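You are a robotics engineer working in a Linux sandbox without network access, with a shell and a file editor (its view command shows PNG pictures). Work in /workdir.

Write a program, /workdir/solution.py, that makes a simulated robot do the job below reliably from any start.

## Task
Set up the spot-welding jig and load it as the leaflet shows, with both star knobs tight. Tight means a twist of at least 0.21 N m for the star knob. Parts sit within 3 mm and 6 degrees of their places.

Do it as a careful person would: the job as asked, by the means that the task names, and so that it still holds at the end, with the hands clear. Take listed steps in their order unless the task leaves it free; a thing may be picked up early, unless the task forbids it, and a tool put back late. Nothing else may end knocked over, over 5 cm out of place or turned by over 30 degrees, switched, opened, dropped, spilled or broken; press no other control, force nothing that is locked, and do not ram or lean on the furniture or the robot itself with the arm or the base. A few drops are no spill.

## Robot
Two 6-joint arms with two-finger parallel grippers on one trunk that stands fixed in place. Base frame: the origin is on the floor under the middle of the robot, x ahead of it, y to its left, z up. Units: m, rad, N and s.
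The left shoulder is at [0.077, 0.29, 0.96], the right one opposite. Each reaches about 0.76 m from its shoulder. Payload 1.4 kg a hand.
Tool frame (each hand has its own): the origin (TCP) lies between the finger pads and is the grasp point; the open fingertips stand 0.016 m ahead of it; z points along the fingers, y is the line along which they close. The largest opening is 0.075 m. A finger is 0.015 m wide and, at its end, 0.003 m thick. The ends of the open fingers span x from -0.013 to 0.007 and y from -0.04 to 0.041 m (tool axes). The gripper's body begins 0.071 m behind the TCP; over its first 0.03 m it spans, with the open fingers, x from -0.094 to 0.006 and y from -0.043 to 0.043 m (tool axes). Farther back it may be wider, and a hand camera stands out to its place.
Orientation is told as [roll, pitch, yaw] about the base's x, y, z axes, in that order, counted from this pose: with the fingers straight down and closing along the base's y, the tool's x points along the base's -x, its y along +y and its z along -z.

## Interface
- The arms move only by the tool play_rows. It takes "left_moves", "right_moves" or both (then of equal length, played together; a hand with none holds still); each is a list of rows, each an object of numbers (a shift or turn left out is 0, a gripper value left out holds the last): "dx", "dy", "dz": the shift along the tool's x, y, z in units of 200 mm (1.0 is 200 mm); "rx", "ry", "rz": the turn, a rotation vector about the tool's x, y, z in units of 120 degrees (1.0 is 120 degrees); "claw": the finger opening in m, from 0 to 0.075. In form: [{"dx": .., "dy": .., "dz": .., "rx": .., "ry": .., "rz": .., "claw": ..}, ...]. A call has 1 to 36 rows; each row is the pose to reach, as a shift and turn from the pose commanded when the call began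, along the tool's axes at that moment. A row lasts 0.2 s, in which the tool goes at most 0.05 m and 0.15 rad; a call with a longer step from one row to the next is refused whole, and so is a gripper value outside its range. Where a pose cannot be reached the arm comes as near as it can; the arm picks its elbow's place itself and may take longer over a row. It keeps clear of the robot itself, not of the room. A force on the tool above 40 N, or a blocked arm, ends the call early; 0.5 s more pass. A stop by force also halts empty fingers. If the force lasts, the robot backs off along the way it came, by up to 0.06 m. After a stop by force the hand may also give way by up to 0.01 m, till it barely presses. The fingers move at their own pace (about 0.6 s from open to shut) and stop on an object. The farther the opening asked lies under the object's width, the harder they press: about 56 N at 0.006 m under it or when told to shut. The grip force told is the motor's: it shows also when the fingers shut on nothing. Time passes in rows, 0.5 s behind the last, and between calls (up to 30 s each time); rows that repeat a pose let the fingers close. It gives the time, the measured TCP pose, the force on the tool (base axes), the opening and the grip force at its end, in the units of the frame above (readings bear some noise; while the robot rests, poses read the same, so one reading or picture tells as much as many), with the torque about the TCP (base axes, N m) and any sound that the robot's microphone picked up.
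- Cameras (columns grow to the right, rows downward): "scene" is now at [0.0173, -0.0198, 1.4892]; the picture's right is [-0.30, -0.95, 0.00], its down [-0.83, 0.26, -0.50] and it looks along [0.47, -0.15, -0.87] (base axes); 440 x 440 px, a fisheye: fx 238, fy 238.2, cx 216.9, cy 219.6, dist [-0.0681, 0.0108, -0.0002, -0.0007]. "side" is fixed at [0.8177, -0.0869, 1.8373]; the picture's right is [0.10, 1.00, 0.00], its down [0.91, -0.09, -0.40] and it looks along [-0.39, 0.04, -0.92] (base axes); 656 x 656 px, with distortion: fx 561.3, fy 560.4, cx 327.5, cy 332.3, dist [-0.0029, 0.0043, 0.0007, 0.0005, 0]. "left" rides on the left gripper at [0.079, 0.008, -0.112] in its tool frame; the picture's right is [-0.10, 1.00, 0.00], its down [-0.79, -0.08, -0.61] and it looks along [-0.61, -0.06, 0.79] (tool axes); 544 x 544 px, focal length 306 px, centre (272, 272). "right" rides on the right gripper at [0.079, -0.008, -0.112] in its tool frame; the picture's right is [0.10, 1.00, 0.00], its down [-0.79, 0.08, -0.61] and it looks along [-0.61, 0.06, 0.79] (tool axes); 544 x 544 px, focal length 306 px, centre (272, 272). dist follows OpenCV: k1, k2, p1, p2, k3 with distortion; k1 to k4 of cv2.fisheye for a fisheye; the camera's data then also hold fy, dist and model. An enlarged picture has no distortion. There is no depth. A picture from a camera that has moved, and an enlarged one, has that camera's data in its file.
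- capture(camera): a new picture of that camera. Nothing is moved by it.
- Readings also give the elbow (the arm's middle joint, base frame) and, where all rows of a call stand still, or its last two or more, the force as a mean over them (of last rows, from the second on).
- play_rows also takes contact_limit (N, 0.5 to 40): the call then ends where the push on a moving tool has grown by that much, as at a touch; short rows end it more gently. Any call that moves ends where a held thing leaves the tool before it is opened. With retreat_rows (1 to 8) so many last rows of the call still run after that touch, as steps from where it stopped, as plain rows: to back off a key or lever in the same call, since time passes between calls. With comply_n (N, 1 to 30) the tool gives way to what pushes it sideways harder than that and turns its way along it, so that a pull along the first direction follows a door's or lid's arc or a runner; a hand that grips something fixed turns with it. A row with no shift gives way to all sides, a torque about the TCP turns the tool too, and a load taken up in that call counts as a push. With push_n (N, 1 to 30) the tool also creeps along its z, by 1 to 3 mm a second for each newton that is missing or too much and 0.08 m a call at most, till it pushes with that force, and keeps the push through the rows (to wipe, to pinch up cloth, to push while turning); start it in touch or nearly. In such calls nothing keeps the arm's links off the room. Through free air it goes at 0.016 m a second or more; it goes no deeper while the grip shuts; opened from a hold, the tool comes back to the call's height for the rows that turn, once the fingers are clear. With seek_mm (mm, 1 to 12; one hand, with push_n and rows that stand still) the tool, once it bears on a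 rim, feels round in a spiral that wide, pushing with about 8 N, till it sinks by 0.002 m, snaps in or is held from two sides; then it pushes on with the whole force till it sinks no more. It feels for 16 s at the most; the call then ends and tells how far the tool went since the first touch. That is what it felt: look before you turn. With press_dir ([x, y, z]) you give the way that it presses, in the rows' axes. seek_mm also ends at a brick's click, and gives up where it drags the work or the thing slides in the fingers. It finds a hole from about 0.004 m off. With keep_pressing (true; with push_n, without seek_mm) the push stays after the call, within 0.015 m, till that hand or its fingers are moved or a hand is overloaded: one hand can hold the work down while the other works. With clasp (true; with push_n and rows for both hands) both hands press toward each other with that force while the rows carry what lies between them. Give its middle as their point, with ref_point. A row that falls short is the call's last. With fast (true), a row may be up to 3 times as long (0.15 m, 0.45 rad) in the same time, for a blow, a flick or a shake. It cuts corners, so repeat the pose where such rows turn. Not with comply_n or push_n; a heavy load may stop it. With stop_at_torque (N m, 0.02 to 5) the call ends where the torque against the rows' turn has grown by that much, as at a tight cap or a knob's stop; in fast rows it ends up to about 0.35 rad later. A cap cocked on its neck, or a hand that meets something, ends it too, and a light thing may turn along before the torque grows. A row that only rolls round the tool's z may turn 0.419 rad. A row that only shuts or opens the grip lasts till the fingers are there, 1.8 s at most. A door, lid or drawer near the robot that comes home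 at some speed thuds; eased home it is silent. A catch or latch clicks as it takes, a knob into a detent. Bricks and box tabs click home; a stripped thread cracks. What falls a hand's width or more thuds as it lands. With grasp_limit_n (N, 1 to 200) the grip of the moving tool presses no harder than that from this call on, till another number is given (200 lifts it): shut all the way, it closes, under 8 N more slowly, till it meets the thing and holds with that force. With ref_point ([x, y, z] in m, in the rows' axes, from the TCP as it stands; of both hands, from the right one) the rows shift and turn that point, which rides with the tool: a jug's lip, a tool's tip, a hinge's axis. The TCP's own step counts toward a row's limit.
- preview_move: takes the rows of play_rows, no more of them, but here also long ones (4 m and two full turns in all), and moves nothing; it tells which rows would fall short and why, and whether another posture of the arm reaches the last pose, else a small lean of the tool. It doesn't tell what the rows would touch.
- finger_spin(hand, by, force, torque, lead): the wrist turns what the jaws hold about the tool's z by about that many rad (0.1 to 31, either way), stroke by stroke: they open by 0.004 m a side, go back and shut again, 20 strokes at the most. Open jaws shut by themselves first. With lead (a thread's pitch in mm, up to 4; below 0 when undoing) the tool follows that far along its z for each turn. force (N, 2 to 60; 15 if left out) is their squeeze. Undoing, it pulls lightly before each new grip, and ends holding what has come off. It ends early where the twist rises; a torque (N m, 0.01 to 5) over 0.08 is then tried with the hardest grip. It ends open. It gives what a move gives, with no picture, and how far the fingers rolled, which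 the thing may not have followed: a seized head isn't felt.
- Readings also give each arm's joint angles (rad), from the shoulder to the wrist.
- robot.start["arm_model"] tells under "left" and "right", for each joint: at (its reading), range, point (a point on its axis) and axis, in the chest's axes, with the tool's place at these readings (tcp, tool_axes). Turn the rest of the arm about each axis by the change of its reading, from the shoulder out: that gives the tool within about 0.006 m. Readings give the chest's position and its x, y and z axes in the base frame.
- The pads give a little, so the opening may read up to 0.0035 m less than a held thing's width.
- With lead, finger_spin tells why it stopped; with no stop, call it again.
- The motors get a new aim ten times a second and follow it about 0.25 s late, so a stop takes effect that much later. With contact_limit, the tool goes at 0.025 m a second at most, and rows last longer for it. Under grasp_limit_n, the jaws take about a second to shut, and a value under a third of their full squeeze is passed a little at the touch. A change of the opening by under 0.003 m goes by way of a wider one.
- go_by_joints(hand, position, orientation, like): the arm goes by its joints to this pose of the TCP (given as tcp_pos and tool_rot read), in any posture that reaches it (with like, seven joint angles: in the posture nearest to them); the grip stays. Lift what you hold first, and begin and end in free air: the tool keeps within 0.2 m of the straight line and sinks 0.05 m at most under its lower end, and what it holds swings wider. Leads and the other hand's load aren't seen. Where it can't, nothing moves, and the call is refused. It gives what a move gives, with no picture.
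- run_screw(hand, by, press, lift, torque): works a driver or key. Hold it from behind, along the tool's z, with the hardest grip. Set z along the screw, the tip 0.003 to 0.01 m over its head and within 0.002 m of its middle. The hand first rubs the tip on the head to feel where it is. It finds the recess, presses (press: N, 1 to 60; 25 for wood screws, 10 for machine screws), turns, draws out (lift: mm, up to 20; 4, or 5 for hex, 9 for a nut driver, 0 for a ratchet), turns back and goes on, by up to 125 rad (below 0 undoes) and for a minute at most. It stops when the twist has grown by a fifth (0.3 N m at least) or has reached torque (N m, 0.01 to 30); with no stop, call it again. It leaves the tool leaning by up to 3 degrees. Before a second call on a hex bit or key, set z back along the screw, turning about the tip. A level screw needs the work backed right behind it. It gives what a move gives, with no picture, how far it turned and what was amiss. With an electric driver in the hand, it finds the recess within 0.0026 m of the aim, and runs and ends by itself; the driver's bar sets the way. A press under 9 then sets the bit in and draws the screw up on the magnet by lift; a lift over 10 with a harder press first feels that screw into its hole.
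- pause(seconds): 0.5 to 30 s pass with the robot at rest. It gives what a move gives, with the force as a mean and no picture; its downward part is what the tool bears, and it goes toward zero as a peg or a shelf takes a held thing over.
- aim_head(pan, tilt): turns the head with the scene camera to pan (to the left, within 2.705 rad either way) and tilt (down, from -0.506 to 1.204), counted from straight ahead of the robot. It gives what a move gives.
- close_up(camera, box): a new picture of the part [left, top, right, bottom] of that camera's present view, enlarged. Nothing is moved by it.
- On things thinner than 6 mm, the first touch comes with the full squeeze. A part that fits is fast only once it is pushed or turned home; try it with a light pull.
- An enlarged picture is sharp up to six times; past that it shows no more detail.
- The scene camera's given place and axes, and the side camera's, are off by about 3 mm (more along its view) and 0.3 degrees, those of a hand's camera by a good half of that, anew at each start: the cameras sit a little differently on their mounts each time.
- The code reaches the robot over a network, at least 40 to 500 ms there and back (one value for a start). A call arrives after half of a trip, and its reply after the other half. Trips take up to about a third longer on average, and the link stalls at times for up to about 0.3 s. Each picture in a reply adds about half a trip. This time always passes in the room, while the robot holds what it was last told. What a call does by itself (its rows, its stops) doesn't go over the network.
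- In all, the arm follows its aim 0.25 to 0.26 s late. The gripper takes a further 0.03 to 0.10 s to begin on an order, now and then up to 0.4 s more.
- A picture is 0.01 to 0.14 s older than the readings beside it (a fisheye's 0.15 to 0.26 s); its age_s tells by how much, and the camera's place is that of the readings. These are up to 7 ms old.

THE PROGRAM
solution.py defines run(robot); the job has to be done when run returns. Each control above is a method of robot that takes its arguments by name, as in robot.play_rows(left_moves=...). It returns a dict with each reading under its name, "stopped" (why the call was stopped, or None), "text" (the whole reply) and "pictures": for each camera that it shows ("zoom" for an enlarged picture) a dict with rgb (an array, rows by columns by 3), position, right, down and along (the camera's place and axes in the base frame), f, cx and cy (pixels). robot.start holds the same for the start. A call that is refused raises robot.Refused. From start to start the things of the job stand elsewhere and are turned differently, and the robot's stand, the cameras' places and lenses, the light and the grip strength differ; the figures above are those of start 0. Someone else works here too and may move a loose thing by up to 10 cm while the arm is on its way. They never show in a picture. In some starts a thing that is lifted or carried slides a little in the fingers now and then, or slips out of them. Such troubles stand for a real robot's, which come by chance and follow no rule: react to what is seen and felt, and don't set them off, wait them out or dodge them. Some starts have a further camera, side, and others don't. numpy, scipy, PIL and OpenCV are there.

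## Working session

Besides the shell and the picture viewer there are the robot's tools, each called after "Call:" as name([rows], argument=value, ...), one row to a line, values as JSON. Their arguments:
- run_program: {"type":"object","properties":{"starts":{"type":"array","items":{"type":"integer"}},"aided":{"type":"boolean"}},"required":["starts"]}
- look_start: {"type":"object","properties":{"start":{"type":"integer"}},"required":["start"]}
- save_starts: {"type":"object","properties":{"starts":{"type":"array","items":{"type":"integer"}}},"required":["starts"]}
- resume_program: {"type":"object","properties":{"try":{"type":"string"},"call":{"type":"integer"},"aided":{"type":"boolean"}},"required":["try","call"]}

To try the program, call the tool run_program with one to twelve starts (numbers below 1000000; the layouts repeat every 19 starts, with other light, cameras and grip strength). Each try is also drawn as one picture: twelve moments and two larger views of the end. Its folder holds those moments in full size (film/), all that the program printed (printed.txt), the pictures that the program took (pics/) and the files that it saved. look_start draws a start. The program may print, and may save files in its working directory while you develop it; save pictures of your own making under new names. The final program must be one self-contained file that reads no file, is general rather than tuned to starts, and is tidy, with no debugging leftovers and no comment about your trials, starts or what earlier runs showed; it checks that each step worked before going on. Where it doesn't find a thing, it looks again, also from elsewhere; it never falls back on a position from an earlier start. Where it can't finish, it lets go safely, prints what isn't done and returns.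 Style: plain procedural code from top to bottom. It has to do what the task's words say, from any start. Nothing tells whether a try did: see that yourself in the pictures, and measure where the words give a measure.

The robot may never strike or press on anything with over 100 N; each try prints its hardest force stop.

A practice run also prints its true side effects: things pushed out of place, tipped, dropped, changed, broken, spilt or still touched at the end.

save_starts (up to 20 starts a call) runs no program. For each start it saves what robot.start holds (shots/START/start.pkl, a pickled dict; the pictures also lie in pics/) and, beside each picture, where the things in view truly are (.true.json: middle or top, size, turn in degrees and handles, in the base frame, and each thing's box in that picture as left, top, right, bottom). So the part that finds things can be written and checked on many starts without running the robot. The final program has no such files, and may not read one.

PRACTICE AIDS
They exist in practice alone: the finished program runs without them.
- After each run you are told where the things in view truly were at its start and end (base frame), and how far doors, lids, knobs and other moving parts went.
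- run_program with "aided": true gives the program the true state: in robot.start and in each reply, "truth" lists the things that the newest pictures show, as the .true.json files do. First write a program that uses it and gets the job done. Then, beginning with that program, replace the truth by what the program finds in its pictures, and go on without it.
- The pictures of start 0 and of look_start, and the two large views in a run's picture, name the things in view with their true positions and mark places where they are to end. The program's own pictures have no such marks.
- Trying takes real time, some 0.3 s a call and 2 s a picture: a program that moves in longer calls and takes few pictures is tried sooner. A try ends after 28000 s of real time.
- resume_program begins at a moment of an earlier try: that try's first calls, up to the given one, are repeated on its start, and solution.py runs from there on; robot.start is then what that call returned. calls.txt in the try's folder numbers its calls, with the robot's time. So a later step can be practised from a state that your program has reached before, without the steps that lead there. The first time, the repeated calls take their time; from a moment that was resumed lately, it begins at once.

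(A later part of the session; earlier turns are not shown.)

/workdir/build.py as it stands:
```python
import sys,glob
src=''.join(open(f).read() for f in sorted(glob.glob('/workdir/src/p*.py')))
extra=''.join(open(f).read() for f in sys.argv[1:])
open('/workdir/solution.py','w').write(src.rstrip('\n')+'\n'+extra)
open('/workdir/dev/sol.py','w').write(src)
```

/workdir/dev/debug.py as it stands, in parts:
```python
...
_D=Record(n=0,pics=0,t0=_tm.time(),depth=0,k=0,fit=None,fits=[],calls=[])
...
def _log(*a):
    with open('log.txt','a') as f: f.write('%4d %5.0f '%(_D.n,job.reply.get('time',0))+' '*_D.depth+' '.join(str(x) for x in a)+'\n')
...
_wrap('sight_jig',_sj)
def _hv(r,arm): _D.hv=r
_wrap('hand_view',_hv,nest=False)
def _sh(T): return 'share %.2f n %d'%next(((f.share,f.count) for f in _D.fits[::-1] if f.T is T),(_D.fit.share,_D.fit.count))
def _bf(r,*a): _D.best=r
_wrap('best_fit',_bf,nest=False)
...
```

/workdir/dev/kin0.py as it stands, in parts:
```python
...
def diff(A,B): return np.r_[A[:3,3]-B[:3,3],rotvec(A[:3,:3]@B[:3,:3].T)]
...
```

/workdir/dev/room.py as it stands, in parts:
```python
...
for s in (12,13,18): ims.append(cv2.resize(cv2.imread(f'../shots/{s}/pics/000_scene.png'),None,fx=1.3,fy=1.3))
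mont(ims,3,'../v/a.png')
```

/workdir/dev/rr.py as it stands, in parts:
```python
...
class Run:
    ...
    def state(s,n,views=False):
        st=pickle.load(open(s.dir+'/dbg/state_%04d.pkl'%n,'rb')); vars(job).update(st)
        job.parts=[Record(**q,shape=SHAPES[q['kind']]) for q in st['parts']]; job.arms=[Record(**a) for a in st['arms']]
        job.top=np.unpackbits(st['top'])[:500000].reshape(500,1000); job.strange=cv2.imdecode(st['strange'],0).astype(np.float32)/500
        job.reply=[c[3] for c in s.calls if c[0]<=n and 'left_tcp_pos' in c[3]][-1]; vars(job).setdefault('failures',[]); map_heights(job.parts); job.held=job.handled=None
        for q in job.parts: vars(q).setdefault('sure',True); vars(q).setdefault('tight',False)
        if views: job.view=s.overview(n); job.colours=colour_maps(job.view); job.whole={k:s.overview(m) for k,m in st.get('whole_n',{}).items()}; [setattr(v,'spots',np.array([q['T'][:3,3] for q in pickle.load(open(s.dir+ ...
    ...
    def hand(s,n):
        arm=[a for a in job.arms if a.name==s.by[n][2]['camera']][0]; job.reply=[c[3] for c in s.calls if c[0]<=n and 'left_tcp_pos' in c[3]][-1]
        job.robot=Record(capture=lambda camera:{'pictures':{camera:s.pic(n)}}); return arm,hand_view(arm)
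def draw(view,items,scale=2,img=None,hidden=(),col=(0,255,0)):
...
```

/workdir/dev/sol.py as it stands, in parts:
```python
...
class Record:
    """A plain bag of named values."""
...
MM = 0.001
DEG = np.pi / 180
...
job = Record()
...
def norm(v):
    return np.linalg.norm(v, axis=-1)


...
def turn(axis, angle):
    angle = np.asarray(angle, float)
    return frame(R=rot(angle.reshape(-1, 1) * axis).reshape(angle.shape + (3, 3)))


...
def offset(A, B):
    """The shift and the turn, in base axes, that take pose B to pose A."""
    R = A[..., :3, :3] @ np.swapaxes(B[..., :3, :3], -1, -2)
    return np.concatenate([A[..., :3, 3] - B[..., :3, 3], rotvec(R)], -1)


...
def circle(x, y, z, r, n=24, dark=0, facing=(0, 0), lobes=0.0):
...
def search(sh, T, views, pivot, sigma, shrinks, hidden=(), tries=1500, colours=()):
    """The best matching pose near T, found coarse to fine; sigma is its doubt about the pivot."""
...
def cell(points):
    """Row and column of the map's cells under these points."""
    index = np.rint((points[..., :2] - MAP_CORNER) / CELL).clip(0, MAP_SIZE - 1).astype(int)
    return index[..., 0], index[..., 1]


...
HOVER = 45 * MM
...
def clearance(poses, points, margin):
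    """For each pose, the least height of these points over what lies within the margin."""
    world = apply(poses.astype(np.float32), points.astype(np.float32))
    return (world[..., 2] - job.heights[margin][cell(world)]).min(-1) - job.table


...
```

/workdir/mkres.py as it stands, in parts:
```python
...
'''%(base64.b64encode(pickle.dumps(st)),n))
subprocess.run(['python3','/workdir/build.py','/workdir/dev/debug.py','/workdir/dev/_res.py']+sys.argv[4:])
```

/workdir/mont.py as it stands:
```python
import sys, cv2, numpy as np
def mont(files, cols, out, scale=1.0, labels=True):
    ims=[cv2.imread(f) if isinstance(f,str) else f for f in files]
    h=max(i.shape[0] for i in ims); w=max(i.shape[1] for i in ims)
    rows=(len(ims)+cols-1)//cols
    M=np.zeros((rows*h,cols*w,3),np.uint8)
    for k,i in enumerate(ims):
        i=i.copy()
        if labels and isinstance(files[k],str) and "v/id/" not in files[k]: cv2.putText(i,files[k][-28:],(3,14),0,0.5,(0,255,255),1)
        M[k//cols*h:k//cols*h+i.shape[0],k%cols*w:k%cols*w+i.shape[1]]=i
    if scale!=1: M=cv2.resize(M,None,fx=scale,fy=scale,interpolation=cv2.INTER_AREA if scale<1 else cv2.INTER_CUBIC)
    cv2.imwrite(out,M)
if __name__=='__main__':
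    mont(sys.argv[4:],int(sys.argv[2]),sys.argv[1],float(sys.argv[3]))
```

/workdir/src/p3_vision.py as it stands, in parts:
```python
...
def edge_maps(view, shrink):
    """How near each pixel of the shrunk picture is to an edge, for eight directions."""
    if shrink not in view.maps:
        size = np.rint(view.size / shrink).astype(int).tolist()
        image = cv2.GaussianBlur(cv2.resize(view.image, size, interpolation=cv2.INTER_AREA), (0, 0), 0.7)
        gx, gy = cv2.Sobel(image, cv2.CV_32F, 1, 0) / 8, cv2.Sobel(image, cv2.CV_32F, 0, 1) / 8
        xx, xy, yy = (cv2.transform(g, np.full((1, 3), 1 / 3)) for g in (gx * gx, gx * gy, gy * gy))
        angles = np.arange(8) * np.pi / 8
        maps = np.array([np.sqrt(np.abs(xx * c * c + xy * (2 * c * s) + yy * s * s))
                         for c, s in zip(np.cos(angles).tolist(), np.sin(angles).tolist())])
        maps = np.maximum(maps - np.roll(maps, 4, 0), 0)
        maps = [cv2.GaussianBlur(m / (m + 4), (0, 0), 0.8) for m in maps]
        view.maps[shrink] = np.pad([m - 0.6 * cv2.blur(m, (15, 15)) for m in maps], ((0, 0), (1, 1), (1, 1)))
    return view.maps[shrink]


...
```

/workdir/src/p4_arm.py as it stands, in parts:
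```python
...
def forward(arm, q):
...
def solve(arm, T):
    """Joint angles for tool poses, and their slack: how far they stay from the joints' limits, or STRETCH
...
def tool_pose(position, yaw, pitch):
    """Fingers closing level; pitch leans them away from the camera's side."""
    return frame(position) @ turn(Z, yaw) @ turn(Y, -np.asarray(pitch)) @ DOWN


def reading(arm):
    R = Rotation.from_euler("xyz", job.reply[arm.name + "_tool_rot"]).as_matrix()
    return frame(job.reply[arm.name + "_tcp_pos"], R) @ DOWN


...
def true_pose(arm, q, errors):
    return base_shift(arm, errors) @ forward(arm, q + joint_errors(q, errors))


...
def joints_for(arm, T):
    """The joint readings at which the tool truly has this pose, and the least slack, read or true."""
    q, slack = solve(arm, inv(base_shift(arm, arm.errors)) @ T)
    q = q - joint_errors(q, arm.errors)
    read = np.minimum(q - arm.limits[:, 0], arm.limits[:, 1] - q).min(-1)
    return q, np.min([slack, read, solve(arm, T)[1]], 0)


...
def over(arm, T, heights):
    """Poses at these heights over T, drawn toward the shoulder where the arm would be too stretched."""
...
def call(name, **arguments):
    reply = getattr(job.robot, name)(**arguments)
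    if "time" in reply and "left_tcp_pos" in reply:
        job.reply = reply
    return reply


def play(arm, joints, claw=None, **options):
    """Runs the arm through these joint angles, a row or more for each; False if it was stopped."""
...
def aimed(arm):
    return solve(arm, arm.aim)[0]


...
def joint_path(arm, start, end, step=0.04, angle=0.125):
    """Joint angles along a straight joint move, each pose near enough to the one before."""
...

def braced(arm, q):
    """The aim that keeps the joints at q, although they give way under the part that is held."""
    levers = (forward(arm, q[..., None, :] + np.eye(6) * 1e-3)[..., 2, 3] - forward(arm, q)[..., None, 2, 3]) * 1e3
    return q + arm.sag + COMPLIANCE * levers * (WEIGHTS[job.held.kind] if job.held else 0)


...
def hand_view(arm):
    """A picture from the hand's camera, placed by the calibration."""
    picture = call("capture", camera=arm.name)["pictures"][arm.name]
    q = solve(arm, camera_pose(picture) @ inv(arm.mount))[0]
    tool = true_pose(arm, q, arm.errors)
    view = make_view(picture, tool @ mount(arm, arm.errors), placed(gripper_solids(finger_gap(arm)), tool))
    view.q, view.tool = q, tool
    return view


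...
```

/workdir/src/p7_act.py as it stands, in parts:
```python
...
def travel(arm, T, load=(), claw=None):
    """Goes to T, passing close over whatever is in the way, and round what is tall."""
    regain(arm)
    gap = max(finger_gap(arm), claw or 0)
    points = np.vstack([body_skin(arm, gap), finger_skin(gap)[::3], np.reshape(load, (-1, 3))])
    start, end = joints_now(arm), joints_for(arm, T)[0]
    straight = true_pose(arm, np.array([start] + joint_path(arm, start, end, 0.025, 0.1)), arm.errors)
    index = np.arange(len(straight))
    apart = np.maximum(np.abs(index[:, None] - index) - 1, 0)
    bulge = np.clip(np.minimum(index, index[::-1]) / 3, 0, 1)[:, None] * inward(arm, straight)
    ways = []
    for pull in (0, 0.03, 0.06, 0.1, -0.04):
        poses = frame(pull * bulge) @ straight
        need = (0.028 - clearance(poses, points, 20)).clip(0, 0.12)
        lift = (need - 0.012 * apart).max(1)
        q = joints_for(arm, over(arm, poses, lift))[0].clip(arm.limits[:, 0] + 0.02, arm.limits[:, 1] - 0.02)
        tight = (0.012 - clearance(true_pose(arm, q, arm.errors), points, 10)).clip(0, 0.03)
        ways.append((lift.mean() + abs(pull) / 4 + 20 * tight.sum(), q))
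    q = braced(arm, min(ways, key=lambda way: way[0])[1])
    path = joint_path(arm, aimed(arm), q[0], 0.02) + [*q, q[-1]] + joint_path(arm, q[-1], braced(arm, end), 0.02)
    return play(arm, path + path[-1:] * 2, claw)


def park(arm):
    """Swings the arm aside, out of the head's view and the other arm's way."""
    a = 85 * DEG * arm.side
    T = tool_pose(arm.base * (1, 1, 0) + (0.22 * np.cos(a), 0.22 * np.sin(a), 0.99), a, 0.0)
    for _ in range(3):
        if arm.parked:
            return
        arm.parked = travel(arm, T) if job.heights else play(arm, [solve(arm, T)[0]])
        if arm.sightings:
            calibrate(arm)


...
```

```bash
cd /workdir && python3 - <<'EOF'
p='src/p7_act.py'; s=open(p).read()
old=s[s.index("        q = joints_for(arm, over(arm, poses, lift))[0].clip("):s.index("def park(arm):")]
new='''        q, slack = joints_for(arm, over(arm, poses, lift))
        q = q.clip(arm.limits[:, 0] + 0.02, arm.limits[:, 1] - 0.02)
        tight = (0.012 - clearance(true_pose(arm, q, arm.errors), points, 10)).clip(0, 0.03)
        ways.append((lift.mean() + abs(pull) / 4 + 20 * tight.sum() + 2 * (0.03 - slack).clip(0, 0.03).sum(), q))
    q = braced(arm, min(ways, key=lambda way: way[0])[1])
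    path = joint_path(arm, aimed(arm), q[0], 0.02) + eased(q) + joint_path(arm, q[-1], braced(arm, end), 0.02)
    return play(arm, path + path[-1:], claw)


'''
s=s.replace(old,new)
open(p,'w').write(s)
p='src/p4_arm.py'; s=open(p).read()
s=s.replace('''def braced(arm, q):''','''def eased(path):
    """The same path, slowing down over its last two steps, so that the soft arm sways less."""
    stops = np.r_[:len(path) - 2, len(path) - np.array([2.2, 1.6, 1.2, 1])]
    return list(np.stack([np.interp(stops, np.arange(len(path)), column) for column in np.transpose(path)], -1))


def braced(arm, q):''')
s=s.replace('''    """A picture from the hand's camera, placed by the calibration."""
''','''    """A picture from the hand's camera, taken once the arm has stopped swaying, and placed by the calibration."""
    for _ in range(4):
        before = reading(arm)
        call("pause", seconds=0.5)
        if norm(offset(reading(arm), before)[:3]) < 0.5 * MM:
            break
''')
open(p,'w').write(s)
p='dev/rr.py'; s=open(p).read()
s=s.replace("job.robot=Record(capture=","job.robot=Record(pause=lambda seconds:{},capture=")
open(p,'w').write(s)
p='dev/debug.py'; s=open(p).read()
s=s.replace("def _hv(r,arm): _D.hv=r\n_wrap('hand_view',_hv,nest=False)","def _hv(r,arm):\n    _D.hv=r\n    if _D.n-_D.h0>2: _log('sway',_D.n-_D.h0-1)\n_wrap('hand_view',_hv,lambda arm:setattr(_D,'h0',_D.n),nest=False)")
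open(p,'w').write(s)
EOF
python3 build.py dev/debug.py; cd dev; python3 - <<'EOF'
from rr import *
print(np.array(eased(np.arange(7.)[:,None])).ravel(),np.array(eased(np.arange(2.)[:,None])).ravel())
# re-plan the four travels that went to full stretch
for s,n0,q in ((59,490,None),(63,226,None),(65,500,None),(59,296,None)):
    R=Run(21,s); R.state(n0); nm=[k for k in R.by[n0+1][2] if k.endswith('_moves')][0][:-6]; arm=[a for a in job.arms if a.name==nm][0]
    import re
    l=[l for l in open(R.dir+'/log.txt') if l.split()[0]==str(n0) and 'HOP' in l][0]
    m=re.search(r'\[(.*?)\] yaw(\S+) p(\S+) s(\S+)',l)
    T=tool_pose(np.array(m[1].split(),float),int(m[2])*DEG,int(m[3])*DEG)@turn(X,int(m[4])*DEG) if m else tool_pose((.462,-.032,.827),0.5,.3)
    got=[]; sol.play=lambda arm,path,claw=None:got.append(np.array(path))
    travel(arm,over(arm,T,HOVER),claw=.044); P=forward(arm,got[0])
    print(s,len(P),solve(arm,P)[1].round(2), (norm(np.diff(P[:,:3,3],axis=0))*1000).round()[-8:])
EOF
```

```text
[0.  1.  2.  3.  4.  4.8 5.4 5.8 6. ] [0.  0.4 0.8 1. ]
59 34 [0.21 0.18 0.14 0.11 0.08 0.05 0.02 0.02 0.02 0.02 0.02 0.03 0.09 0.13 0.14 0.14 0.14 0.14 0.14 0.11 0.09 0.06 0.04 0.02 0.   0.   0.   0.01 0.04 0.07 0.09 0.1  0.1
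 0.1 ] [24. 23. 18. 14.  9.  5.  0.  0.]
63 41 [0.19 0.16 0.13 0.1  0.08 0.05 0.02 0.02 0.02 0.02 0.02 0.02 0.06 0.09 0.11 0.18 0.2  0.2  0.21 0.18 0.16 0.14 0.11 0.09 0.07 0.05 0.04 0.02 0.   0.   0.   0.   0.
 0.   0.   0.03 0.06 0.08 0.09 0.09 0.09] [25. 24. 19. 15. 10.  5.  0.  0.]
65 44 [0.14 0.12 0.1  0.08 0.06 0.04 0.02 0.02 0.02 0.02 0.02 0.02 0.02 0.02 0.04 0.05 0.06 0.07 0.13 0.2  0.26 0.31 0.29 0.28 0.27 0.25 0.24 0.23 0.22 0.2  0.19 0.18 0.17
 0.16 0.15 0.14 0.13 0.18 0.22 0.26 0.28 0.29 0.29 0.29] [26. 27. 21. 16. 10.  5.  0.  0.]
59 42 [ 0.07  0.06  0.05  0.04  0.04  0.03  0.02  0.02  0.02  0.02  0.02  0.02  0.02  0.02  0.02  0.02  0.02  0.02  0.02  0.02  0.02  0.02  0.02  0.02  0.02  0.02  0.02  0.02
  0.02  0.    0.    0.    0.    0.    0.    0.    0.    0.   -0.04 -0.1  -0.16 -0.16] [21. 16. 11.  5. 15. 15. 15.  0.]
```

```bash
cd /workdir/dev; cat > t48.py <<'EOF'
from rr import *
import re,inspect
src=inspect.getsource(sol.travel).replace("    q = braced(arm, min(","        print(pull,'cost %.3f lift %.3f tight %.3f'%(ways[-1][0],lift.mean(),tight.sum()),(lift*1000).round().astype(int)[::2],(slack*100).round().astype(int)[::2])\n    q = braced(arm, min(")
exec(src,vars(sol))
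for s,n0 in ((59,490),(63,226),(65,500)):
    R=Run(21,s); R.state(n0); nm=[k for k in R.by[n0+1][2] if k.endswith('_moves')][0][:-6]; arm=[a for a in job.arms if a.name==nm][0]
    l=[l for l in open(R.dir+'/log.txt') if l.split()[0]==str(n0) and 'HOP' in l][0]
    m=re.search(r'\[(.*?)\] yaw(\S+) p(\S+) s(\S+)',l)
    T=tool_pose(np.array(m[1].split(),float),int(m[2])*DEG,int(m[3])*DEG) if m else tool_pose((.462,-.032,.827),0.5,.3)
    got=[]; sol.play=lambda arm,path,claw=None:got.append(np.array(path))
    sol.travel(arm,over(arm,T,HOVER),claw=.044); P=forward(arm,got[0]); print((P[::3,:3,3]*1000).round().astype(int).tolist())
    if s==59:
        img=cv2.cvtColor((job.heights[2]*800).clip(0,255).astype(np.uint8),cv2.COLOR_GRAY2BGR)
        for p in P: cv2.circle(img,[int(i) for i in cell(p[:3,3])[::-1]],2,(0,0,255),-1)
        cv2.imwrite('../v/a.png',img[::-1,::-1])
EOF
python3 t48.py
```

```text
0 cost 2.734 lift 0.034 tight 0.120 [120 108  84  60  36  12   0   0   0   0   0   0] [-37 -23  -4   7  23  32  29  24  19  14  10   6]
0.03 cost 3.341 lift 0.034 tight 0.150 [120 108  84  60  36  12   0   0   0   0   0   0] [-37 -25  -4  12  28  44  43  37  33  28  20   6]
0.06 cost 4.085 lift 0.050 tight 0.180 [120 120 120  96  72  48  24   0   0   0   0   0] [-37 -31 -23   0  17  34  50  51  47  43  29   6]
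0.1 cost 5.365 lift 0.060 tight 0.240 [120 120 120 120  96  72  48  24   0   0   0   0] [-37 -34 -27 -15   9  28  47  63  65  62  42   6]
-0.04 cost 1.912 lift 0.034 tight 0.060 [120 108  84  60  36  12   0   0   0   0   0   0] [-37 -23  -5   5  12  15  11   5   0  -5  -3   6]
[[65, 549, 1017], [65, 548, 1074], [63, 533, 1128], [90, 565, 1105], [139, 621, 1051], [218, 715, 995], [287, 739, 934], [358, 748, 906], [429, 743, 876], [488, 717, 844], [508, 687, 824], [510, 683, 822]]
0 cost 2.732 lift 0.026 tight 0.120 [120 108  84  60  36  12   0   0   0   0   0   0   0   0   0] [-36 -23  -5   8  23  37  36  31  26  22  19  15  12  10   7]
0.03 cost 3.333 lift 0.026 tight 0.150 [120 108  84  60  36  12   0   0   0   0   0   0   0   0   0] [-36 -25  -6  11  27  42  48  44  40  36  33  30  27  24  12]
0.06 cost 4.673 lift 0.038 tight 0.210 [120 120 120  96  72  48  24   0   0   0   0   0   0   0   0] [-36 -32 -24  -3  14  31  47  57  53  50  47  44  41  39  17]
0.1 cost 6.015 lift 0.050 tight 0.270 [120 120 120 120 108  84  60  36  12   0   0   0   0   0   0] [-36 -35 -30 -19   0  18  36  52  67  67  65  62  60  58  23]
-0.04 cost 2.115 lift 0.026 tight 0.060 [120 108  84  60  36  12   0   0   0   0   0   0   0   0   0] [-36 -22  -5   5  14  21  18  13   8   4   0  -4  -7 -10   1]
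[[73, 539, 1009], [72, 540, 1065], [71, 527, 1118], [104, 554, 1099], [163, 595, 1051], [257, 666, 1002], [333, 669, 950], [408, 657, 933], [479, 631, 914], [544, 593, 894], [596, 543, 873], [638, 484, 850], [652, 431, 837], [650, 417, 832]]
0 cost 3.985 lift 0.025 tight 0.180 [120 108  84  60  36  20   8   0   0   0   0   0   0   0   0   0   0] [-39 -28 -13   3  15  25  33  40  43  43  41  38  36  34  32  30  28]
0.03 cost 5.322 lift 0.035 tight 0.240 [120 120 120  96  72  48  24   0   0   0   0   0   0   0   0   0   0] [-39 -35 -30 -14   3  17  30  43  47  50  54  52  49  47  45  39  28]
0.06 cost 6.660 lift 0.045 tight 0.300 [120 120 120 120 108  84  60  36  12   0   0   0   0   0   0   0   0] [-39 -37 -33 -26 -16   3  17  31  45  54  58  61  63  61  59  48  28]
0.1 cost 9.328 lift 0.064 tight 0.420 [120 120 120 120 120 120 120  96  72  48  24   0   0   0   0   0   0] [-39 -40 -39 -32 -25 -19 -12   8  23  37  51  65  69  74  77  60  28]
-0.04 cost 2.222 lift 0.028 tight 0.090 [120 108  84  60  56  48  24   0   0   0   0   0   0   0   0   0   0] [-39 -27 -11   2   5   7  20  31  28  26  23  21  18  15  13  17  28]
[[84, -528, 1012], [87, -535, 1067], [90, -529, 1122], [134, -541, 1101], [193, -522, 1055], [287, -538, 1030], [370, -514, 998], [429, -460, 951], [474, -395, 938], [505, -323, 926], [523, -246, 913], [526, -168, 900], [515, -90, 887], [470, -47, 876], [458, -38, 873]]
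```

View /workdir/v/a.png

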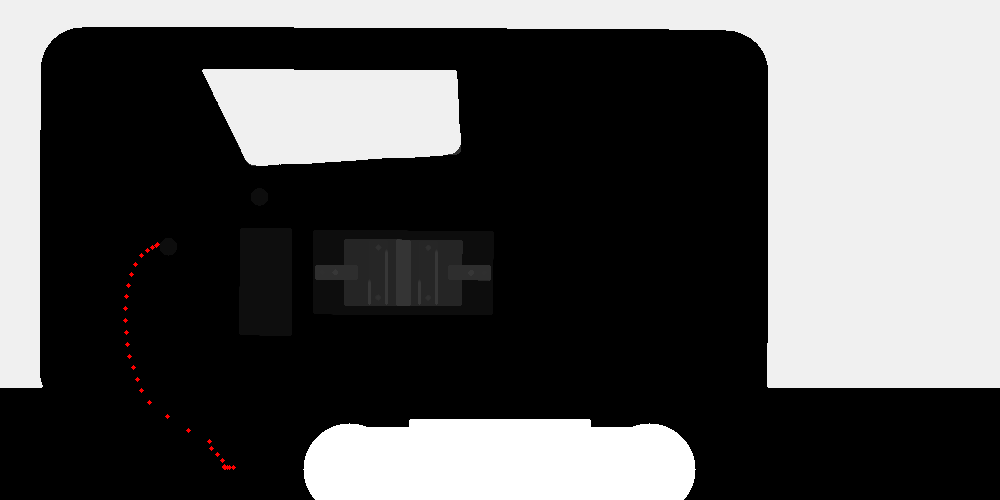

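```bash
cd /workdir && sed -i 's/(0.22 \* np.cos(a), 0.22 \* np.sin(a), 0.99)/(0.255 * np.cos(a), 0.255 * np.sin(a), 0.99)/' src/p7_act.py && python3 build.py dev/debug.py && cd dev && python3 - <<'EOF'
s=open('t48.py').read()
s=s.replace("    got=[]; sol.play","    a=85*DEG*arm.side; Pk=tool_pose(arm.base*(1,1,0)+(.255*np.cos(a),.255*np.sin(a),.99),a,0.); qk=joints_for(arm,Pk)[0]; arm.aim=forward(arm,qk); sol.reading=lambda arm:arm.aim\n    got=[]; sol.play")
open('t48.py','w').write(s)
EOF
python3 t48.py
```

```text
0 cost 0.000 lift 0.000 tight 0.000 [0 0 0 0 0 0 0 0 0 0 0 0] [15 21 27 32 36 31 26 21 17 13  9  6]
0.03 cost 0.007 lift 0.000 tight 0.000 [0 0 0 0 0 0 0 0 0 0 0 0] [15 23 30 37 44 44 40 35 31 28 19  6]
0.06 cost 0.015 lift 0.000 tight 0.000 [0 0 0 0 0 0 0 0 0 0 0 0] [15 24 32 40 48 55 53 49 45 42 29  6]
0.1 cost 4.698 lift 0.053 tight 0.210 [ 96 120 120 108  84  60  36  12   0   0   0   0] [-24 -29 -21  -2  17  36  54  65  64  61  42   6]
-0.04 cost 0.408 lift 0.000 tight 0.000 [0 0 0 0 0 0 0 0 0 0 0 0] [15 18 20 23 18 13  8  3 -2 -6 -3  6]
[[68, 582, 1000], [97, 618, 989], [149, 663, 970], [209, 695, 947], [274, 715, 923], [340, 722, 896], [406, 717, 869], [470, 700, 841], [506, 685, 824], [510, 683, 822]]
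0 cost 0.000 lift 0.000 tight 0.000 [0 0 0 0 0 0 0 0 0 0 0 0 0 0 0] [17 22 28 33 37 36 31 27 24 20 17 14 12  9  7]
0.03 cost 0.007 lift 0.000 tight 0.000 [0 0 0 0 0 0 0 0 0 0 0 0 0 0 0] [17 24 30 36 42 48 44 41 37 34 31 28 26 24 12]
0.06 cost 0.015 lift 0.000 tight 0.000 [0 0 0 0 0 0 0 0 0 0 0 0 0 0 0] [17 24 32 39 45 52 57 54 51 48 45 43 40 38 17]
0.1 cost 4.687 lift 0.042 tight 0.210 [108 120 120 108  84  60  36  12   0   0   0   0   0   0   0] [-28 -29 -23  -6  14  31  48  64  68  66  63  61  59  57  23]
-0.04 cost 0.630 lift 0.000 tight 0.000 [0 0 0 0 0 0 0 0 0 0 0 0 0 0 0] [ 17  19  21  24  23  18  13   9   5   1  -2  -5  -8 -10   1]
[[76, 571, 992], [113, 601, 984], [177, 634, 970], [246, 650, 955], [317, 651, 939], [387, 638, 922], [453, 613, 904], [513, 576, 886], [567, 531, 868], [613, 477, 850], [644, 429, 836], [650, 417, 832]]
0 cost 0.019 lift 0.016 tight 0.000 [ 0 20 38 62 62 46 34 10  0  0  0  0  0  0  0  0  0] [15 10  7  3  5 14 22 35 41 41 39 37 35 33 32 30 28]
0.03 cost 0.019 lift 0.011 tight 0.000 [ 0 20 35 39 41 29 17  0  0  0  0  0  0  0  0  0  0] [15 11 10 13 16 24 33 43 46 50 52 50 49 47 45 44 33]
0.06 cost 5.327 lift 0.032 tight 0.240 [ 96 120 120  96  72  48  24   0   0   0   0   0   0   0   0   0   0] [-25 -32 -28 -13   5  19  33  46  50  53  57  61  62  60  59  58  38]
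0.1 cost 7.999 lift 0.054 tight 0.360 [108 120 120 120 120 120  96  72  48  24   0   0   0   0   0   0   0] [-30 -34 -33 -26 -21 -15   5  19  33  47  61  65  69  73  76  76  44]
-0.04 cost 1.973 lift 0.043 tight 0.060 [ 51  75  99 114 117 105  81  57  33   9   0   0   0   0   0   0   0] [ -6 -10 -16 -19 -16  -6   3   6  17  21  21  19  17  15  13  11  22]
[[85, -558, 995], [133, -568, 1008], [199, -556, 1027], [267, -539, 1029], [338, -515, 1001], [393, -467, 954], [436, -409, 933], [468, -344, 922], [486, -274, 911], [492, -202, 899], [486, -130, 888], [469, -65, 878], [458, -38, 873]]
```

```bash
cd /workdir && python3 - <<'EOF'
p='src/p3_vision.py'; s=open(p).read()
old=s[s.index("        maps = np.array([np.sqrt(np.abs(xx"):s.index("    return view.maps[shrink]")]
new='''        slopes = [np.sqrt(np.abs(xx * c * c + xy * (2 * c * s) + yy * s * s))
                  for c, s in zip(np.cos(angles).tolist(), np.sin(angles).tolist())]
        view.maps[shrink] = np.zeros((8, size[1] + 2, size[0] + 2), np.float32)
        for i in range(8):
            edge = np.maximum(slopes[i] - slopes[i - 4], 0)
            edge = cv2.GaussianBlur(edge / (edge + 4), (0, 0), 0.8)
            view.maps[shrink][i, 1:-1, 1:-1] = edge - 0.6 * cv2.blur(edge, (15, 15))
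'''
s=s.replace(old,new); open(p,'w').write(s)
EOF
python3 build.py dev/debug.py; cd dev; export OMP_NUM_THREADS=1; timeout 300 python3 replay.py 21 60 14; cd ..; mkdir -p old/src_024 && cp src/* old/src_024/
```

```text
rss at import 108
1 aim_head cpu 0.0 rss 109 peak 109
8 close_up cpu 0.9 rss 203 peak 279
12 play_rows cpu 5.5 rss 298 peak 297
diverged 13 play_rows capture
end 298 297 cpu 7.205377199
```

Call:
run_program(starts=[68,69,70,71,72,73,74,75,76,77], aided=true)

```text
start 68: the program ran to its end; ended at 1875 s after 774 calls; force stops 0; side effects: none; picture: runs/024_start68/film.png
truly, at the start (base frame, m): locating post middle [0.603, 0.173, 0.768], turned 74.0 degrees; locating post middle [0.579, 0.393, 0.768], turned -1.0 degrees; locating post middle [0.395, 0.46, 0.768], turned -51.0 degrees; locating post middle [0.573, 0.106, 0.768], turned 79.0 degrees; rest post middle [0.269, 0.277, 0.761], turned 48.0 degrees; rest post middle [0.328, 0.158, 0.752], turned -3.0 degrees; backing post middle [0.433, 0.347, 0.761], turned 39.0 degrees; backing post middle [0.304, 0.352, 0.761], turned -69.0 degrees; ribbed panel middle [0.362, -0.342, 0.75], turned -104.0 degrees; steel channel middle [0.695, -0.384, 0.751], turned 170.0 degrees; clamp strap middle [0.323, 0.085, 0.746], turned -93.0 degrees; steel channel middle [0.497, -0.288, 0.751], turned -173.0 degrees; clamp strap middle [0.306, -0.065, 0.746], turned -50.0 degrees; star knob middle [0.618, 0.325, 0.749], turned -157.0 degrees; star knob middle [0.488, 0.416, 0.749], turned 97.0 degrees; blue post holder middle [0.412, 0.253, 0.749], turned -93.0 degrees
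truly, at the end (base frame, m): locating post middle [0.51, -0.05, 0.772], turned 104.0 degrees; locating post middle [0.41, -0.05, 0.772], turned -90.0 degrees; locating post middle [0.41, 0.05, 0.772], turned -97.0 degrees; locating post middle [0.51, 0.05, 0.772], turned 94.0 degrees; rest post middle [0.46, 0.1, 0.765], turned 169.0 degrees; rest post middle [0.46, -0.1, 0.765], turned 56.0 degrees; backing post middle [0.46, 0.05, 0.765], turned -21.0 degrees; backing post middle [0.46, -0.05, 0.765], turned 85.0 degrees; ribbed panel middle [0.46, -0.001, 0.796], turned -90.0 degrees; steel channel middle [0.46, 0.049, 0.798], turned 90.0 degrees; clamp strap middle [0.46, 0.133, 0.794], turned 90.0 degrees; steel channel middle [0.46, -0.051, 0.798], turned -90.0 degrees; clamp strap middle [0.46, -0.133, 0.794], turned -90.0 degrees; star knob middle [0.46, -0.136, 0.808], turned 98.0 degrees; star knob middle [0.46, 0.136, 0.808], turned 83.0 degrees
The jig is set up and loaded, and both knobs are tight.

start 69: the program ran to its end; ended at 1747 s after 655 calls; force stops 0; side effects: none; picture: runs/024_start69/film.png
truly, at the start (base frame, m): locating post middle [0.322, 0.665, 0.768], turned 133.0 degrees; locating post middle [0.601, 0.57, 0.768], turned 69.0 degrees; locating post middle [0.317, 0.27, 0.768], turned -131.0 degrees; locating post middle [0.706, 0.426, 0.768], turned 23.0 degrees; rest post middle [0.582, 0.368, 0.761], turned -147.0 degrees; rest post middle [0.295, 0.571, 0.761], turned -68.0 degrees; backing post middle [0.296, 0.456, 0.761], turned -178.0 degrees; backing post middle [0.326, 0.35, 0.761], turned 9.0 degrees; ribbed panel middle [0.432, -0.239, 0.75], turned -77.0 degrees; steel channel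 middle [0.502, -0.038, 0.751], turned -106.0 degrees; clamp strap middle [0.3, 0.207, 0.746], turned -26.0 degrees; steel channel middle [0.617, 0.109, 0.751], turned 36.0 degrees; clamp strap middle [0.312, 0.141, 0.746], turned -2.0 degrees; star knob middle [0.546, 0.67, 0.749], turned 5.0 degrees; star knob middle [0.45, 0.674, 0.749], turned 7.0 degrees; blue post holder middle [0.44, 0.475, 0.749], turned -90.0 degrees
truly, at the end (base frame, m): locating post middle [0.41, 0.15, 0.772], turned -122.0 degrees; locating post middle [0.51, 0.25, 0.772], turned -5.0 degrees; locating post middle [0.41, 0.25, 0.772], turned -101.0 degrees; locating post middle [0.51, 0.15, 0.772], turned 23.0 degrees; rest post middle [0.46, 0.3, 0.765], turned 19.0 degrees; rest post middle [0.46, 0.1, 0.765], turned 3.0 degrees; ribbed panel middle [0.461, 0.199, 0.796], turned -90.0 degrees; steel channel middle [0.461, 0.25, 0.798], turned -90.0 degrees; clamp strap middle [0.46, 0.067, 0.794], turned -90.0 degrees; steel channel middle [0.46, 0.15, 0.798], turned 90.0 degrees; clamp strap middle [0.46, 0.333, 0.794], turned 90.0 degrees; star knob middle [0.46, 0.064, 0.808], turned -63.0 degrees; star knob middle [0.46, 0.336, 0.808], turned -96.0 degrees; blue post holder middle [0.44, 0.475, 0.749], turned -90.0 degrees
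The jig is set up and loaded, and both knobs are tight.

start 70: the program ran to its end; ended at 1591 s after 649 calls; force stops 0; side effects: none; picture: runs/024_start70/film.png
truly, at the start (base frame, m): locating post middle [0.317, 0.21, 0.768], turned -39.0 degrees; locating post middle [0.339, 0.653, 0.768], turned 22.0 degrees; locating post middle [0.315, 0.289, 0.768], turned -180.0 degrees; locating post middle [0.578, 0.599, 0.768], turned -72.0 degrees; rest post middle [0.283, 0.482, 0.761], turned 107.0 degrees; rest post middle [0.58, 0.472, 0.761], turned 116.0 degrees; backing post middle [0.519, 0.576, 0.761], turned -96.0 degrees; backing post middle [0.524, 0.393, 0.761], turned 69.0 degrees; ribbed panel middle [0.388, -0.245, 0.75], turned 110.0 degrees; steel channel middle [0.657, -0.002, 0.751], turned 82.0 degrees; clamp strap middle [0.326, 0.353, 0.746], turned -24.0 degrees; steel channel middle [0.619, -0.177, 0.751], turned 166.0 degrees; clamp strap middle [0.303, 0.109, 0.746], turned -17.0 degrees; star knob middle [0.502, 0.704, 0.749], turned -126.0 degrees; star knob middle [0.284, 0.617, 0.749], turned 43.0 degrees; blue post holder middle [0.44, 0.475, 0.749], turned -90.0 degrees
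truly, at the end (base frame, m): locating post middle [0.41, 0.25, 0.772], turned 21.0 degrees; locating post middle [0.51, 0.25, 0.772], turned 142.0 degrees; locating post middle [0.41, 0.15, 0.772], turned -60.0 degrees; locating post middle [0.51, 0.15, 0.772], turned -132.0 degrees; rest post middle [0.46, 0.3, 0.765], turned -43.0 degrees; rest post middle [0.46, 0.1, 0.765], turned 146.0 degrees; backing post middle [0.46, 0.15, 0.765], turned -157.0 degrees; backing post middle [0.46, 0.25, 0.765], turned 54.0 degrees; ribbed panel middle [0.46, 0.199, 0.796], turned 90.0 degrees; steel channel middle [0.461, 0.25, 0.798], turned 90.0 degrees; clamp strap middle [0.46, 0.067, 0.794], turned -90.0 degrees; steel channel middle [0.46, 0.15, 0.798], turned 90.0 degrees; clamp strap middle [0.46, 0.333, 0.794], turned 90.0 degrees; star knob middle [0.46, 0.064, 0.808], turned 161.0 degrees; star knob middle [0.46, 0.336, 0.808], turned 85.0 degrees; blue post holder middle [0.44, 0.475, 0.749], turned -90.0 degrees
The jig is set up and loaded, and both knobs are tight.

start 71: the program ran to its end; ended at 1635 s after 704 calls; force stops 0; side effects: none; picture: runs/024_start71/film.png
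truly, at the start (base frame, m): locating post middle [0.414, -0.197, 0.768], turned -123.0 degrees; locating post middle [0.6, 0.271, 0.768], turned 82.0 degrees; locating post middle [0.644, 0.274, 0.768], turned 102.0 degrees; locating post middle [0.487, 0.332, 0.768], turned 13.0 degrees; rest post middle [0.641, -0.08, 0.761], turned -72.0 degrees; rest post middle [0.495, 0.041, 0.761], turned -175.0 degrees; backing post middle [0.551, 0.245, 0.761], turned 53.0 degrees; backing post middle [0.64, 0.214, 0.761], turned -169.0 degrees; ribbed panel middle [0.414, -0.529, 0.75], turned -61.0 degrees; steel channel middle [0.648, -0.259, 0.751], turned -17.0 degrees; clamp strap middle [0.358, -0.017, 0.746], turned -30.0 degrees; steel channel middle [0.694, -0.522, 0.751], turned 65.0 degrees; clamp strap middle [0.355, -0.271, 0.746], turned 175.0 degrees; star knob middle [0.332, 0.109, 0.749], turned -45.0 degrees; star knob middle [0.494, 0.239, 0.749], turned 173.0 degrees
truly, at the end (base frame, m): locating post middle [0.46, -0.2, 0.772], turned 71.0 degrees; locating post middle [0.56, -0.1, 0.772], turned 52.0 degrees; locating post middle [0.56, -0.2, 0.772], turned -108.0 degrees; locating post middle [0.46, -0.1, 0.772], turned -92.0 degrees; rest post middle [0.51, -0.25, 0.765], turned -147.0 degrees; rest post middle [0.51, -0.05, 0.765], turned 158.0 degrees; backing post middle [0.51, -0.1, 0.765], turned 8.0 degrees; backing post middle [0.51, -0.2, 0.765], turned 131.0 degrees; ribbed panel middle [0.51, -0.149, 0.796], turned -90.0 degrees; steel channel middle [0.51, -0.199, 0.798], turned -90.0 degrees; clamp strap middle [0.511, -0.017, 0.794], turned 93.0 degrees; steel channel middle [0.51, -0.1, 0.798], turned 90.0 degrees; clamp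 strap middle [0.51, -0.283, 0.794], turned -90.0 degrees; star knob middle [0.51, -0.286, 0.808], turned -95.0 degrees; star knob middle [0.51, -0.014, 0.808], turned 39.0 degrees
The jig is set up and loaded, and both knobs are tight.

start 72: the program ran to its end; ended at 1556 s after 651 calls; force stops 0; side effects: none; picture: runs/024_start72/film.png
truly, at the start (base frame, m): locating post middle [0.584, -0.188, 0.768], turned 13.0 degrees; locating post middle [0.303, -0.327, 0.768], turned -124.0 degrees; locating post middle [0.461, 0.182, 0.768], turned 106.0 degrees; locating post middle [0.637, 0.214, 0.768], turned 54.0 degrees; rest post middle [0.582, 0.226, 0.761], turned -7.0 degrees; rest post middle [0.462, 0.237, 0.761], turned -175.0 degrees; backing post middle [0.298, -0.14, 0.761], turned -39.0 degrees; backing post middle [0.594, 0.046, 0.761], turned -111.0 degrees; ribbed panel middle [0.352, -0.559, 0.75], turned -87.0 degrees; steel channel middle [0.553, -0.427, 0.751], turned -85.0 degrees; clamp strap middle [0.314, -0.061, 0.746], turned 14.0 degrees; steel channel middle [0.526, -0.551, 0.751], turned 73.0 degrees; clamp strap middle [0.292, -0.391, 0.746], turned -171.0 degrees; star knob middle [0.339, 0.203, 0.749], turned 97.0 degrees; star knob middle [0.606, 0.161, 0.749], turned -7.0 degrees; blue post holder middle [0.44, 0.075, 0.749], turned -90.0 degrees
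truly, at the end (base frame, m): locating post middle [0.51, -0.25, 0.772], turned -61.0 degrees; locating post middle [0.41, -0.25, 0.772], turned -80.0 degrees; locating post middle [0.41, -0.15, 0.772], turned 60.0 degrees; locating post middle [0.51, -0.15, 0.772], turned 84.0 degrees; rest post middle [0.46, -0.3, 0.765], turned -22.0 degrees; rest post middle [0.46, -0.1, 0.765], turned 170.0 degrees; backing post middle [0.46, -0.25, 0.765], turned -159.0 degrees; backing post middle [0.46, -0.15, 0.765], turned -111.0 degrees; ribbed panel middle [0.461, -0.2, 0.796], turned -90.0 degrees; steel channel middle [0.461, -0.249, 0.798], turned -90.0 degrees; clamp strap middle [0.46, -0.067, 0.794], turned 90.0 degrees; steel channel middle [0.46, -0.15, 0.798], turned 90.0 degrees; clamp strap middle [0.46, -0.333, 0.794], turned -90.0 degrees; star knob middle [0.46, -0.064, 0.808], turned 98.0 degrees; star knob middle [0.46, -0.336, 0.808], turned -33.0 degrees
The jig is set up and loaded, and both knobs are tight.

start 73: the program ran to its end; ended at 1816 s after 693 calls; force stops 0; side effects: none; picture: runs/024_start73/film.png
truly, at the start (base frame, m): locating post middle [0.636, 0.219, 0.768], turned 38.0 degrees; locating post middle [0.581, 0.146, 0.768], turned 162.0 degrees; locating post middle [0.598, -0.174, 0.768], turned -144.0 degrees; locating post middle [0.327, -0.111, 0.768], turned -59.0 degrees; rest post middle [0.586, -0.125, 0.761], turned -67.0 degrees; rest post middle [0.438, 0.271, 0.761], turned 91.0 degrees; backing post middle [0.596, 0.313, 0.761], turned 12.0 degrees; backing post middle [0.287, 0.246, 0.761], turned -142.0 degrees; ribbed panel middle [0.382, -0.43, 0.75], turned -90.0 degrees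; steel channel middle [0.308, -0.22, 0.751], turned -8.0 degrees; clamp strap middle [0.285, -0.008, 0.746], turned 92.0 degrees; steel channel middle [0.551, -0.41, 0.751], turned 66.0 degrees; clamp strap middle [0.283, 0.103, 0.746], turned 113.0 degrees; star knob middle [0.358, 0.311, 0.749], turned 144.0 degrees; star knob middle [0.611, 0.035, 0.749], turned 28.0 degrees; blue post holder middle [0.44, 0.175, 0.749], turned -90.0 degrees
truly, at the end (base frame, m): locating post middle [0.51, -0.05, 0.772], turned -7.0 degrees; locating post middle [0.41, -0.05, 0.772], turned 177.0 degrees; locating post middle [0.51, -0.15, 0.772], turned -129.0 degrees; locating post middle [0.41, -0.15, 0.772], turned 136.0 degrees; rest post middle [0.46, -0.2, 0.765], turned -157.0 degrees; backing post middle [0.46, -0.15, 0.765], turned -13.0 degrees; backing post middle [0.46, -0.05, 0.765], turned -126.0 degrees; ribbed panel middle [0.46, -0.1, 0.796], turned -90.0 degrees; steel channel middle [0.46, -0.15, 0.798], turned -90.0 degrees; clamp strap middle [0.461, 0.033, 0.794], turned 93.0 degrees; steel channel middle [0.46, -0.05, 0.798], turned 90.0 degrees; clamp strap middle [0.46, -0.233, 0.794], turned -90.0 degrees; star knob middle [0.46, 0.036, 0.808], turned 131.0 degrees; star knob middle [0.46, -0.236, 0.808], turned 28.0 degrees
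The jig is set up and loaded, and both knobs are tight.

start 74: the program ran to its end; ended at 1819 s after 760 calls; force stops 0; side effects: none; picture: runs/024_start74/film.png
truly, at the start (base frame, m): locating post middle [0.384, 0.238, 0.768], turned 80.0 degrees; locating post middle [0.589, 0.194, 0.768], turned 9.0 degrees; locating post middle [0.701, 0.096, 0.768], turned -109.0 degrees; locating post middle [0.569, 0.478, 0.768], turned -55.0 degrees; rest post middle [0.684, -0.097, 0.761], turned -48.0 degrees; rest post middle [0.459, 0.077, 0.761], turned 121.0 degrees; backing post middle [0.482, 0.195, 0.761], turned 82.0 degrees; backing post middle [0.429, 0.37, 0.761], turned 42.0 degrees; ribbed panel middle [0.542, -0.423, 0.75], turned 89.0 degrees; steel channel middle [0.408, -0.012, 0.751], turned -66.0 degrees; clamp strap middle [0.377, 0.128, 0.746], turned -84.0 degrees; steel channel middle [0.718, -0.244, 0.751], turned 93.0 degrees; clamp strap middle [0.475, -0.255, 0.746], turned -154.0 degrees; star knob middle [0.448, 0.139, 0.749], turned -62.0 degrees; star knob middle [0.744, 0.214, 0.749], turned -160.0 degrees; blue post holder middle [0.54, 0.275, 0.749], turned -90.0 degrees
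truly, at the end (base frame, m): locating post middle [0.51, 0.05, 0.772], turned -115.0 degrees; locating post middle [0.61, 0.05, 0.772], turned -81.0 degrees; locating post middle [0.61, -0.05, 0.772], turned -79.0 degrees; locating post middle [0.51, -0.05, 0.772], turned -145.0 degrees; rest post middle [0.56, -0.1, 0.765], turned -11.0 degrees; rest post middle [0.56, 0.1, 0.765], turned 121.0 degrees; backing post middle [0.56, -0.05, 0.765], turned 52.0 degrees; backing post middle [0.56, 0.05, 0.765], turned 57.0 degrees; ribbed panel middle [0.56, 0.001, 0.796], turned 90.0 degrees; steel channel middle [0.56, 0.05, 0.798], turned -90.0 degrees; clamp strap middle [0.561, 0.133, 0.794], turned 93.0 degrees; steel channel middle [0.561, -0.05, 0.798], turned 90.0 degrees; clamp strap middle [0.559, -0.133, 0.794], turned -87.0 degrees; star knob middle [0.56, 0.136, 0.808], turned -64.0 degrees; star knob middle [0.56, -0.136, 0.808], turned 159.0 degrees
The jig is set up and loaded, and both knobs are tight.

start 75: the program ran to its end; ended at 1611 s after 663 calls; force stops 0; side effects: none; picture: runs/024_start75/film.png
truly, at the start (base frame, m): locating post middle [0.448, 0.548, 0.768], turned 112.0 degrees; locating post middle [0.446, 0.597, 0.768], turned 10.0 degrees; locating post middle [0.305, 0.405, 0.768], turned 30.0 degrees; locating post middle [0.324, 0.241, 0.768], turned 39.0 degrees; rest post middle [0.6, 0.428, 0.752], turned 82.0 degrees; rest post middle [0.291, 0.605, 0.761], turned 59.0 degrees; backing post middle [0.633, 0.422, 0.761], turned -80.0 degrees; backing post middle [0.597, 0.131, 0.761], turned 76.0 degrees; ribbed panel middle [0.307, -0.068, 0.75], turned -89.0 degrees; steel channel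 middle [0.593, -0.038, 0.751], turned 75.0 degrees; clamp strap middle [0.29, 0.106, 0.746], turned -1.0 degrees; steel channel middle [0.573, -0.124, 0.751], turned -90.0 degrees; clamp strap middle [0.451, -0.043, 0.746], turned -6.0 degrees; star knob middle [0.318, 0.334, 0.749], turned 132.0 degrees; star knob middle [0.608, 0.222, 0.749], turned 144.0 degrees; blue post holder middle [0.449, 0.451, 0.749], turned -84.0 degrees
truly, at the end (base frame, m): locating post middle [0.51, 0.25, 0.772], turned 67.0 degrees; locating post middle [0.51, 0.15, 0.772], turned -50.0 degrees; locating post middle [0.41, 0.15, 0.772], turned 61.0 degrees; locating post middle [0.41, 0.25, 0.772], turned -37.0 degrees; rest post middle [0.46, 0.1, 0.765], turned 87.0 degrees; rest post middle [0.46, 0.3, 0.765], turned 13.0 degrees; backing post middle [0.46, 0.15, 0.765], turned -111.0 degrees; backing post middle [0.46, 0.25, 0.765], turned 76.0 degrees; ribbed panel middle [0.46, 0.199, 0.796], turned -90.0 degrees; steel channel middle [0.459, 0.249, 0.798], turned 90.0 degrees; clamp strap middle [0.46, 0.333, 0.794], turned 90.0 degrees; steel channel middle [0.46, 0.15, 0.798], turned -90.0 degrees; clamp strap middle [0.46, 0.067, 0.794], turned -91.0 degrees; star knob middle [0.46, 0.336, 0.808], turned -78.0 degrees; star knob middle [0.46, 0.064, 0.808], turned 176.0 degrees
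The jig is set up and loaded, and both knobs are tight.

start 76: the program ran to its end; ended at 1623 s after 638 calls; force stops 0; side effects: none; picture: runs/024_start76/film.png
truly, at the start (base frame, m): locating post middle [0.542, 0.33, 0.768], turned 71.0 degrees; locating post middle [0.581, 0.031, 0.768], turned -114.0 degrees; locating post middle [0.649, 0.195, 0.768], turned 27.0 degrees; locating post middle [0.566, 0.112, 0.768], turned 5.0 degrees; rest post middle [0.33, -0.12, 0.761], turned -6.0 degrees; rest post middle [0.585, 0.269, 0.761], turned -2.0 degrees; backing post middle [0.654, 0.095, 0.761], turned -2.0 degrees; backing post middle [0.462, 0.296, 0.761], turned -140.0 degrees; ribbed panel middle [0.354, -0.441, 0.75], turned 106.0 degrees; steel channel middle [0.553, -0.334, 0.751], turned -60.0 degrees; clamp strap middle [0.593, -0.202, 0.746], turned -109.0 degrees; steel channel middle [0.488, -0.5, 0.751], turned -173.0 degrees; clamp strap middle [0.318, -0.246, 0.746], turned 58.0 degrees; star knob middle [0.273, 0.124, 0.749], turned 157.0 degrees; star knob middle [0.277, 0.236, 0.749], turned -179.0 degrees; blue post holder middle [0.44, 0.175, 0.749], turned -90.0 degrees
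truly, at the end (base frame, m): locating post middle [0.41, -0.05, 0.772], turned 22.0 degrees; locating post middle [0.51, -0.05, 0.772], turned -129.0 degrees; locating post middle [0.51, -0.15, 0.772], turned 67.0 degrees; locating post middle [0.41, -0.15, 0.772], turned -10.0 degrees; rest post middle [0.46, -0.2, 0.765], turned 174.0 degrees; rest post middle [0.46, 0.0, 0.765], turned -92.0 degrees; backing post middle [0.46, -0.15, 0.765], turned -2.0 degrees; backing post middle [0.46, -0.05, 0.765], turned 174.0 degrees; ribbed panel middle [0.46, -0.1, 0.796], turned 90.0 degrees; steel channel middle [0.461, -0.05, 0.798], turned -90.0 degrees; clamp strap middle [0.46, 0.033, 0.794], turned 90.0 degrees; steel channel middle [0.46, -0.15, 0.798], turned -90.0 degrees; clamp strap middle [0.46, -0.233, 0.794], turned -90.0 degrees; star knob middle [0.46, -0.236, 0.808], turned 84.0 degrees; star knob middle [0.46, 0.036, 0.808], turned -61.0 degrees
The jig is set up and loaded, and both knobs are tight.

start 77: the program ran to its end; ended at 1547 s after 682 calls; force stops 0; side effects: none; picture: runs/024_start77/film.png
truly, at the start (base frame, m): locating post middle [0.389, 0.551, 0.768], turned 159.0 degrees; locating post middle [0.606, 0.186, 0.768], turned -63.0 degrees; locating post middle [0.43, 0.634, 0.768], turned -83.0 degrees; locating post middle [0.689, 0.44, 0.768], turned 109.0 degrees; rest post middle [0.518, 0.392, 0.761], turned 62.0 degrees; rest post middle [0.297, 0.211, 0.761], turned 168.0 degrees; backing post middle [0.287, 0.565, 0.761], turned -13.0 degrees; backing post middle [0.331, 0.397, 0.761], turned -86.0 degrees; ribbed panel middle [0.387, -0.246, 0.75], turned 92.0 degrees; steel channel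 middle [0.652, 0.009, 0.751], turned 2.0 degrees; clamp strap middle [0.31, 0.314, 0.746], turned -24.0 degrees; steel channel middle [0.532, -0.142, 0.751], turned 23.0 degrees; clamp strap middle [0.318, 0.106, 0.746], turned 113.0 degrees; star knob middle [0.546, 0.583, 0.749], turned 17.0 degrees; star knob middle [0.285, 0.461, 0.749], turned 115.0 degrees; blue post holder middle [0.44, 0.475, 0.749], turned -90.0 degrees
truly, at the end (base frame, m): locating post middle [0.41, 0.25, 0.772], turned 98.0 degrees; locating post middle [0.51, 0.25, 0.772], turned -63.0 degrees; locating post middle [0.41, 0.15, 0.772], turned 37.0 degrees; locating post middle [0.51, 0.15, 0.772], turned 124.0 degrees; rest post middle [0.46, 0.1, 0.765], turned -148.0 degrees; rest post middle [0.46, 0.3, 0.765], turned -57.0 degrees; backing post middle [0.46, 0.15, 0.765], turned -53.0 degrees; backing post middle [0.46, 0.25, 0.765], turned 139.0 degrees; ribbed panel middle [0.461, 0.2, 0.796], turned 90.0 degrees; steel channel middle [0.459, 0.15, 0.798], turned 90.0 degrees; clamp strap middle [0.46, 0.067, 0.794], turned -90.0 degrees; steel channel middle [0.461, 0.25, 0.798], turned -90.0 degrees; clamp strap middle [0.46, 0.333, 0.794], turned 90.0 degrees; star knob middle [0.46, 0.064, 0.808], turned -49.0 degrees; star knob middle [0.46, 0.336, 0.808], turned 41.0 degrees; blue post holder middle [0.44, 0.475, 0.749], turned -90.0 degrees
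The jig is set up and loaded, and both knobs are tight.
```

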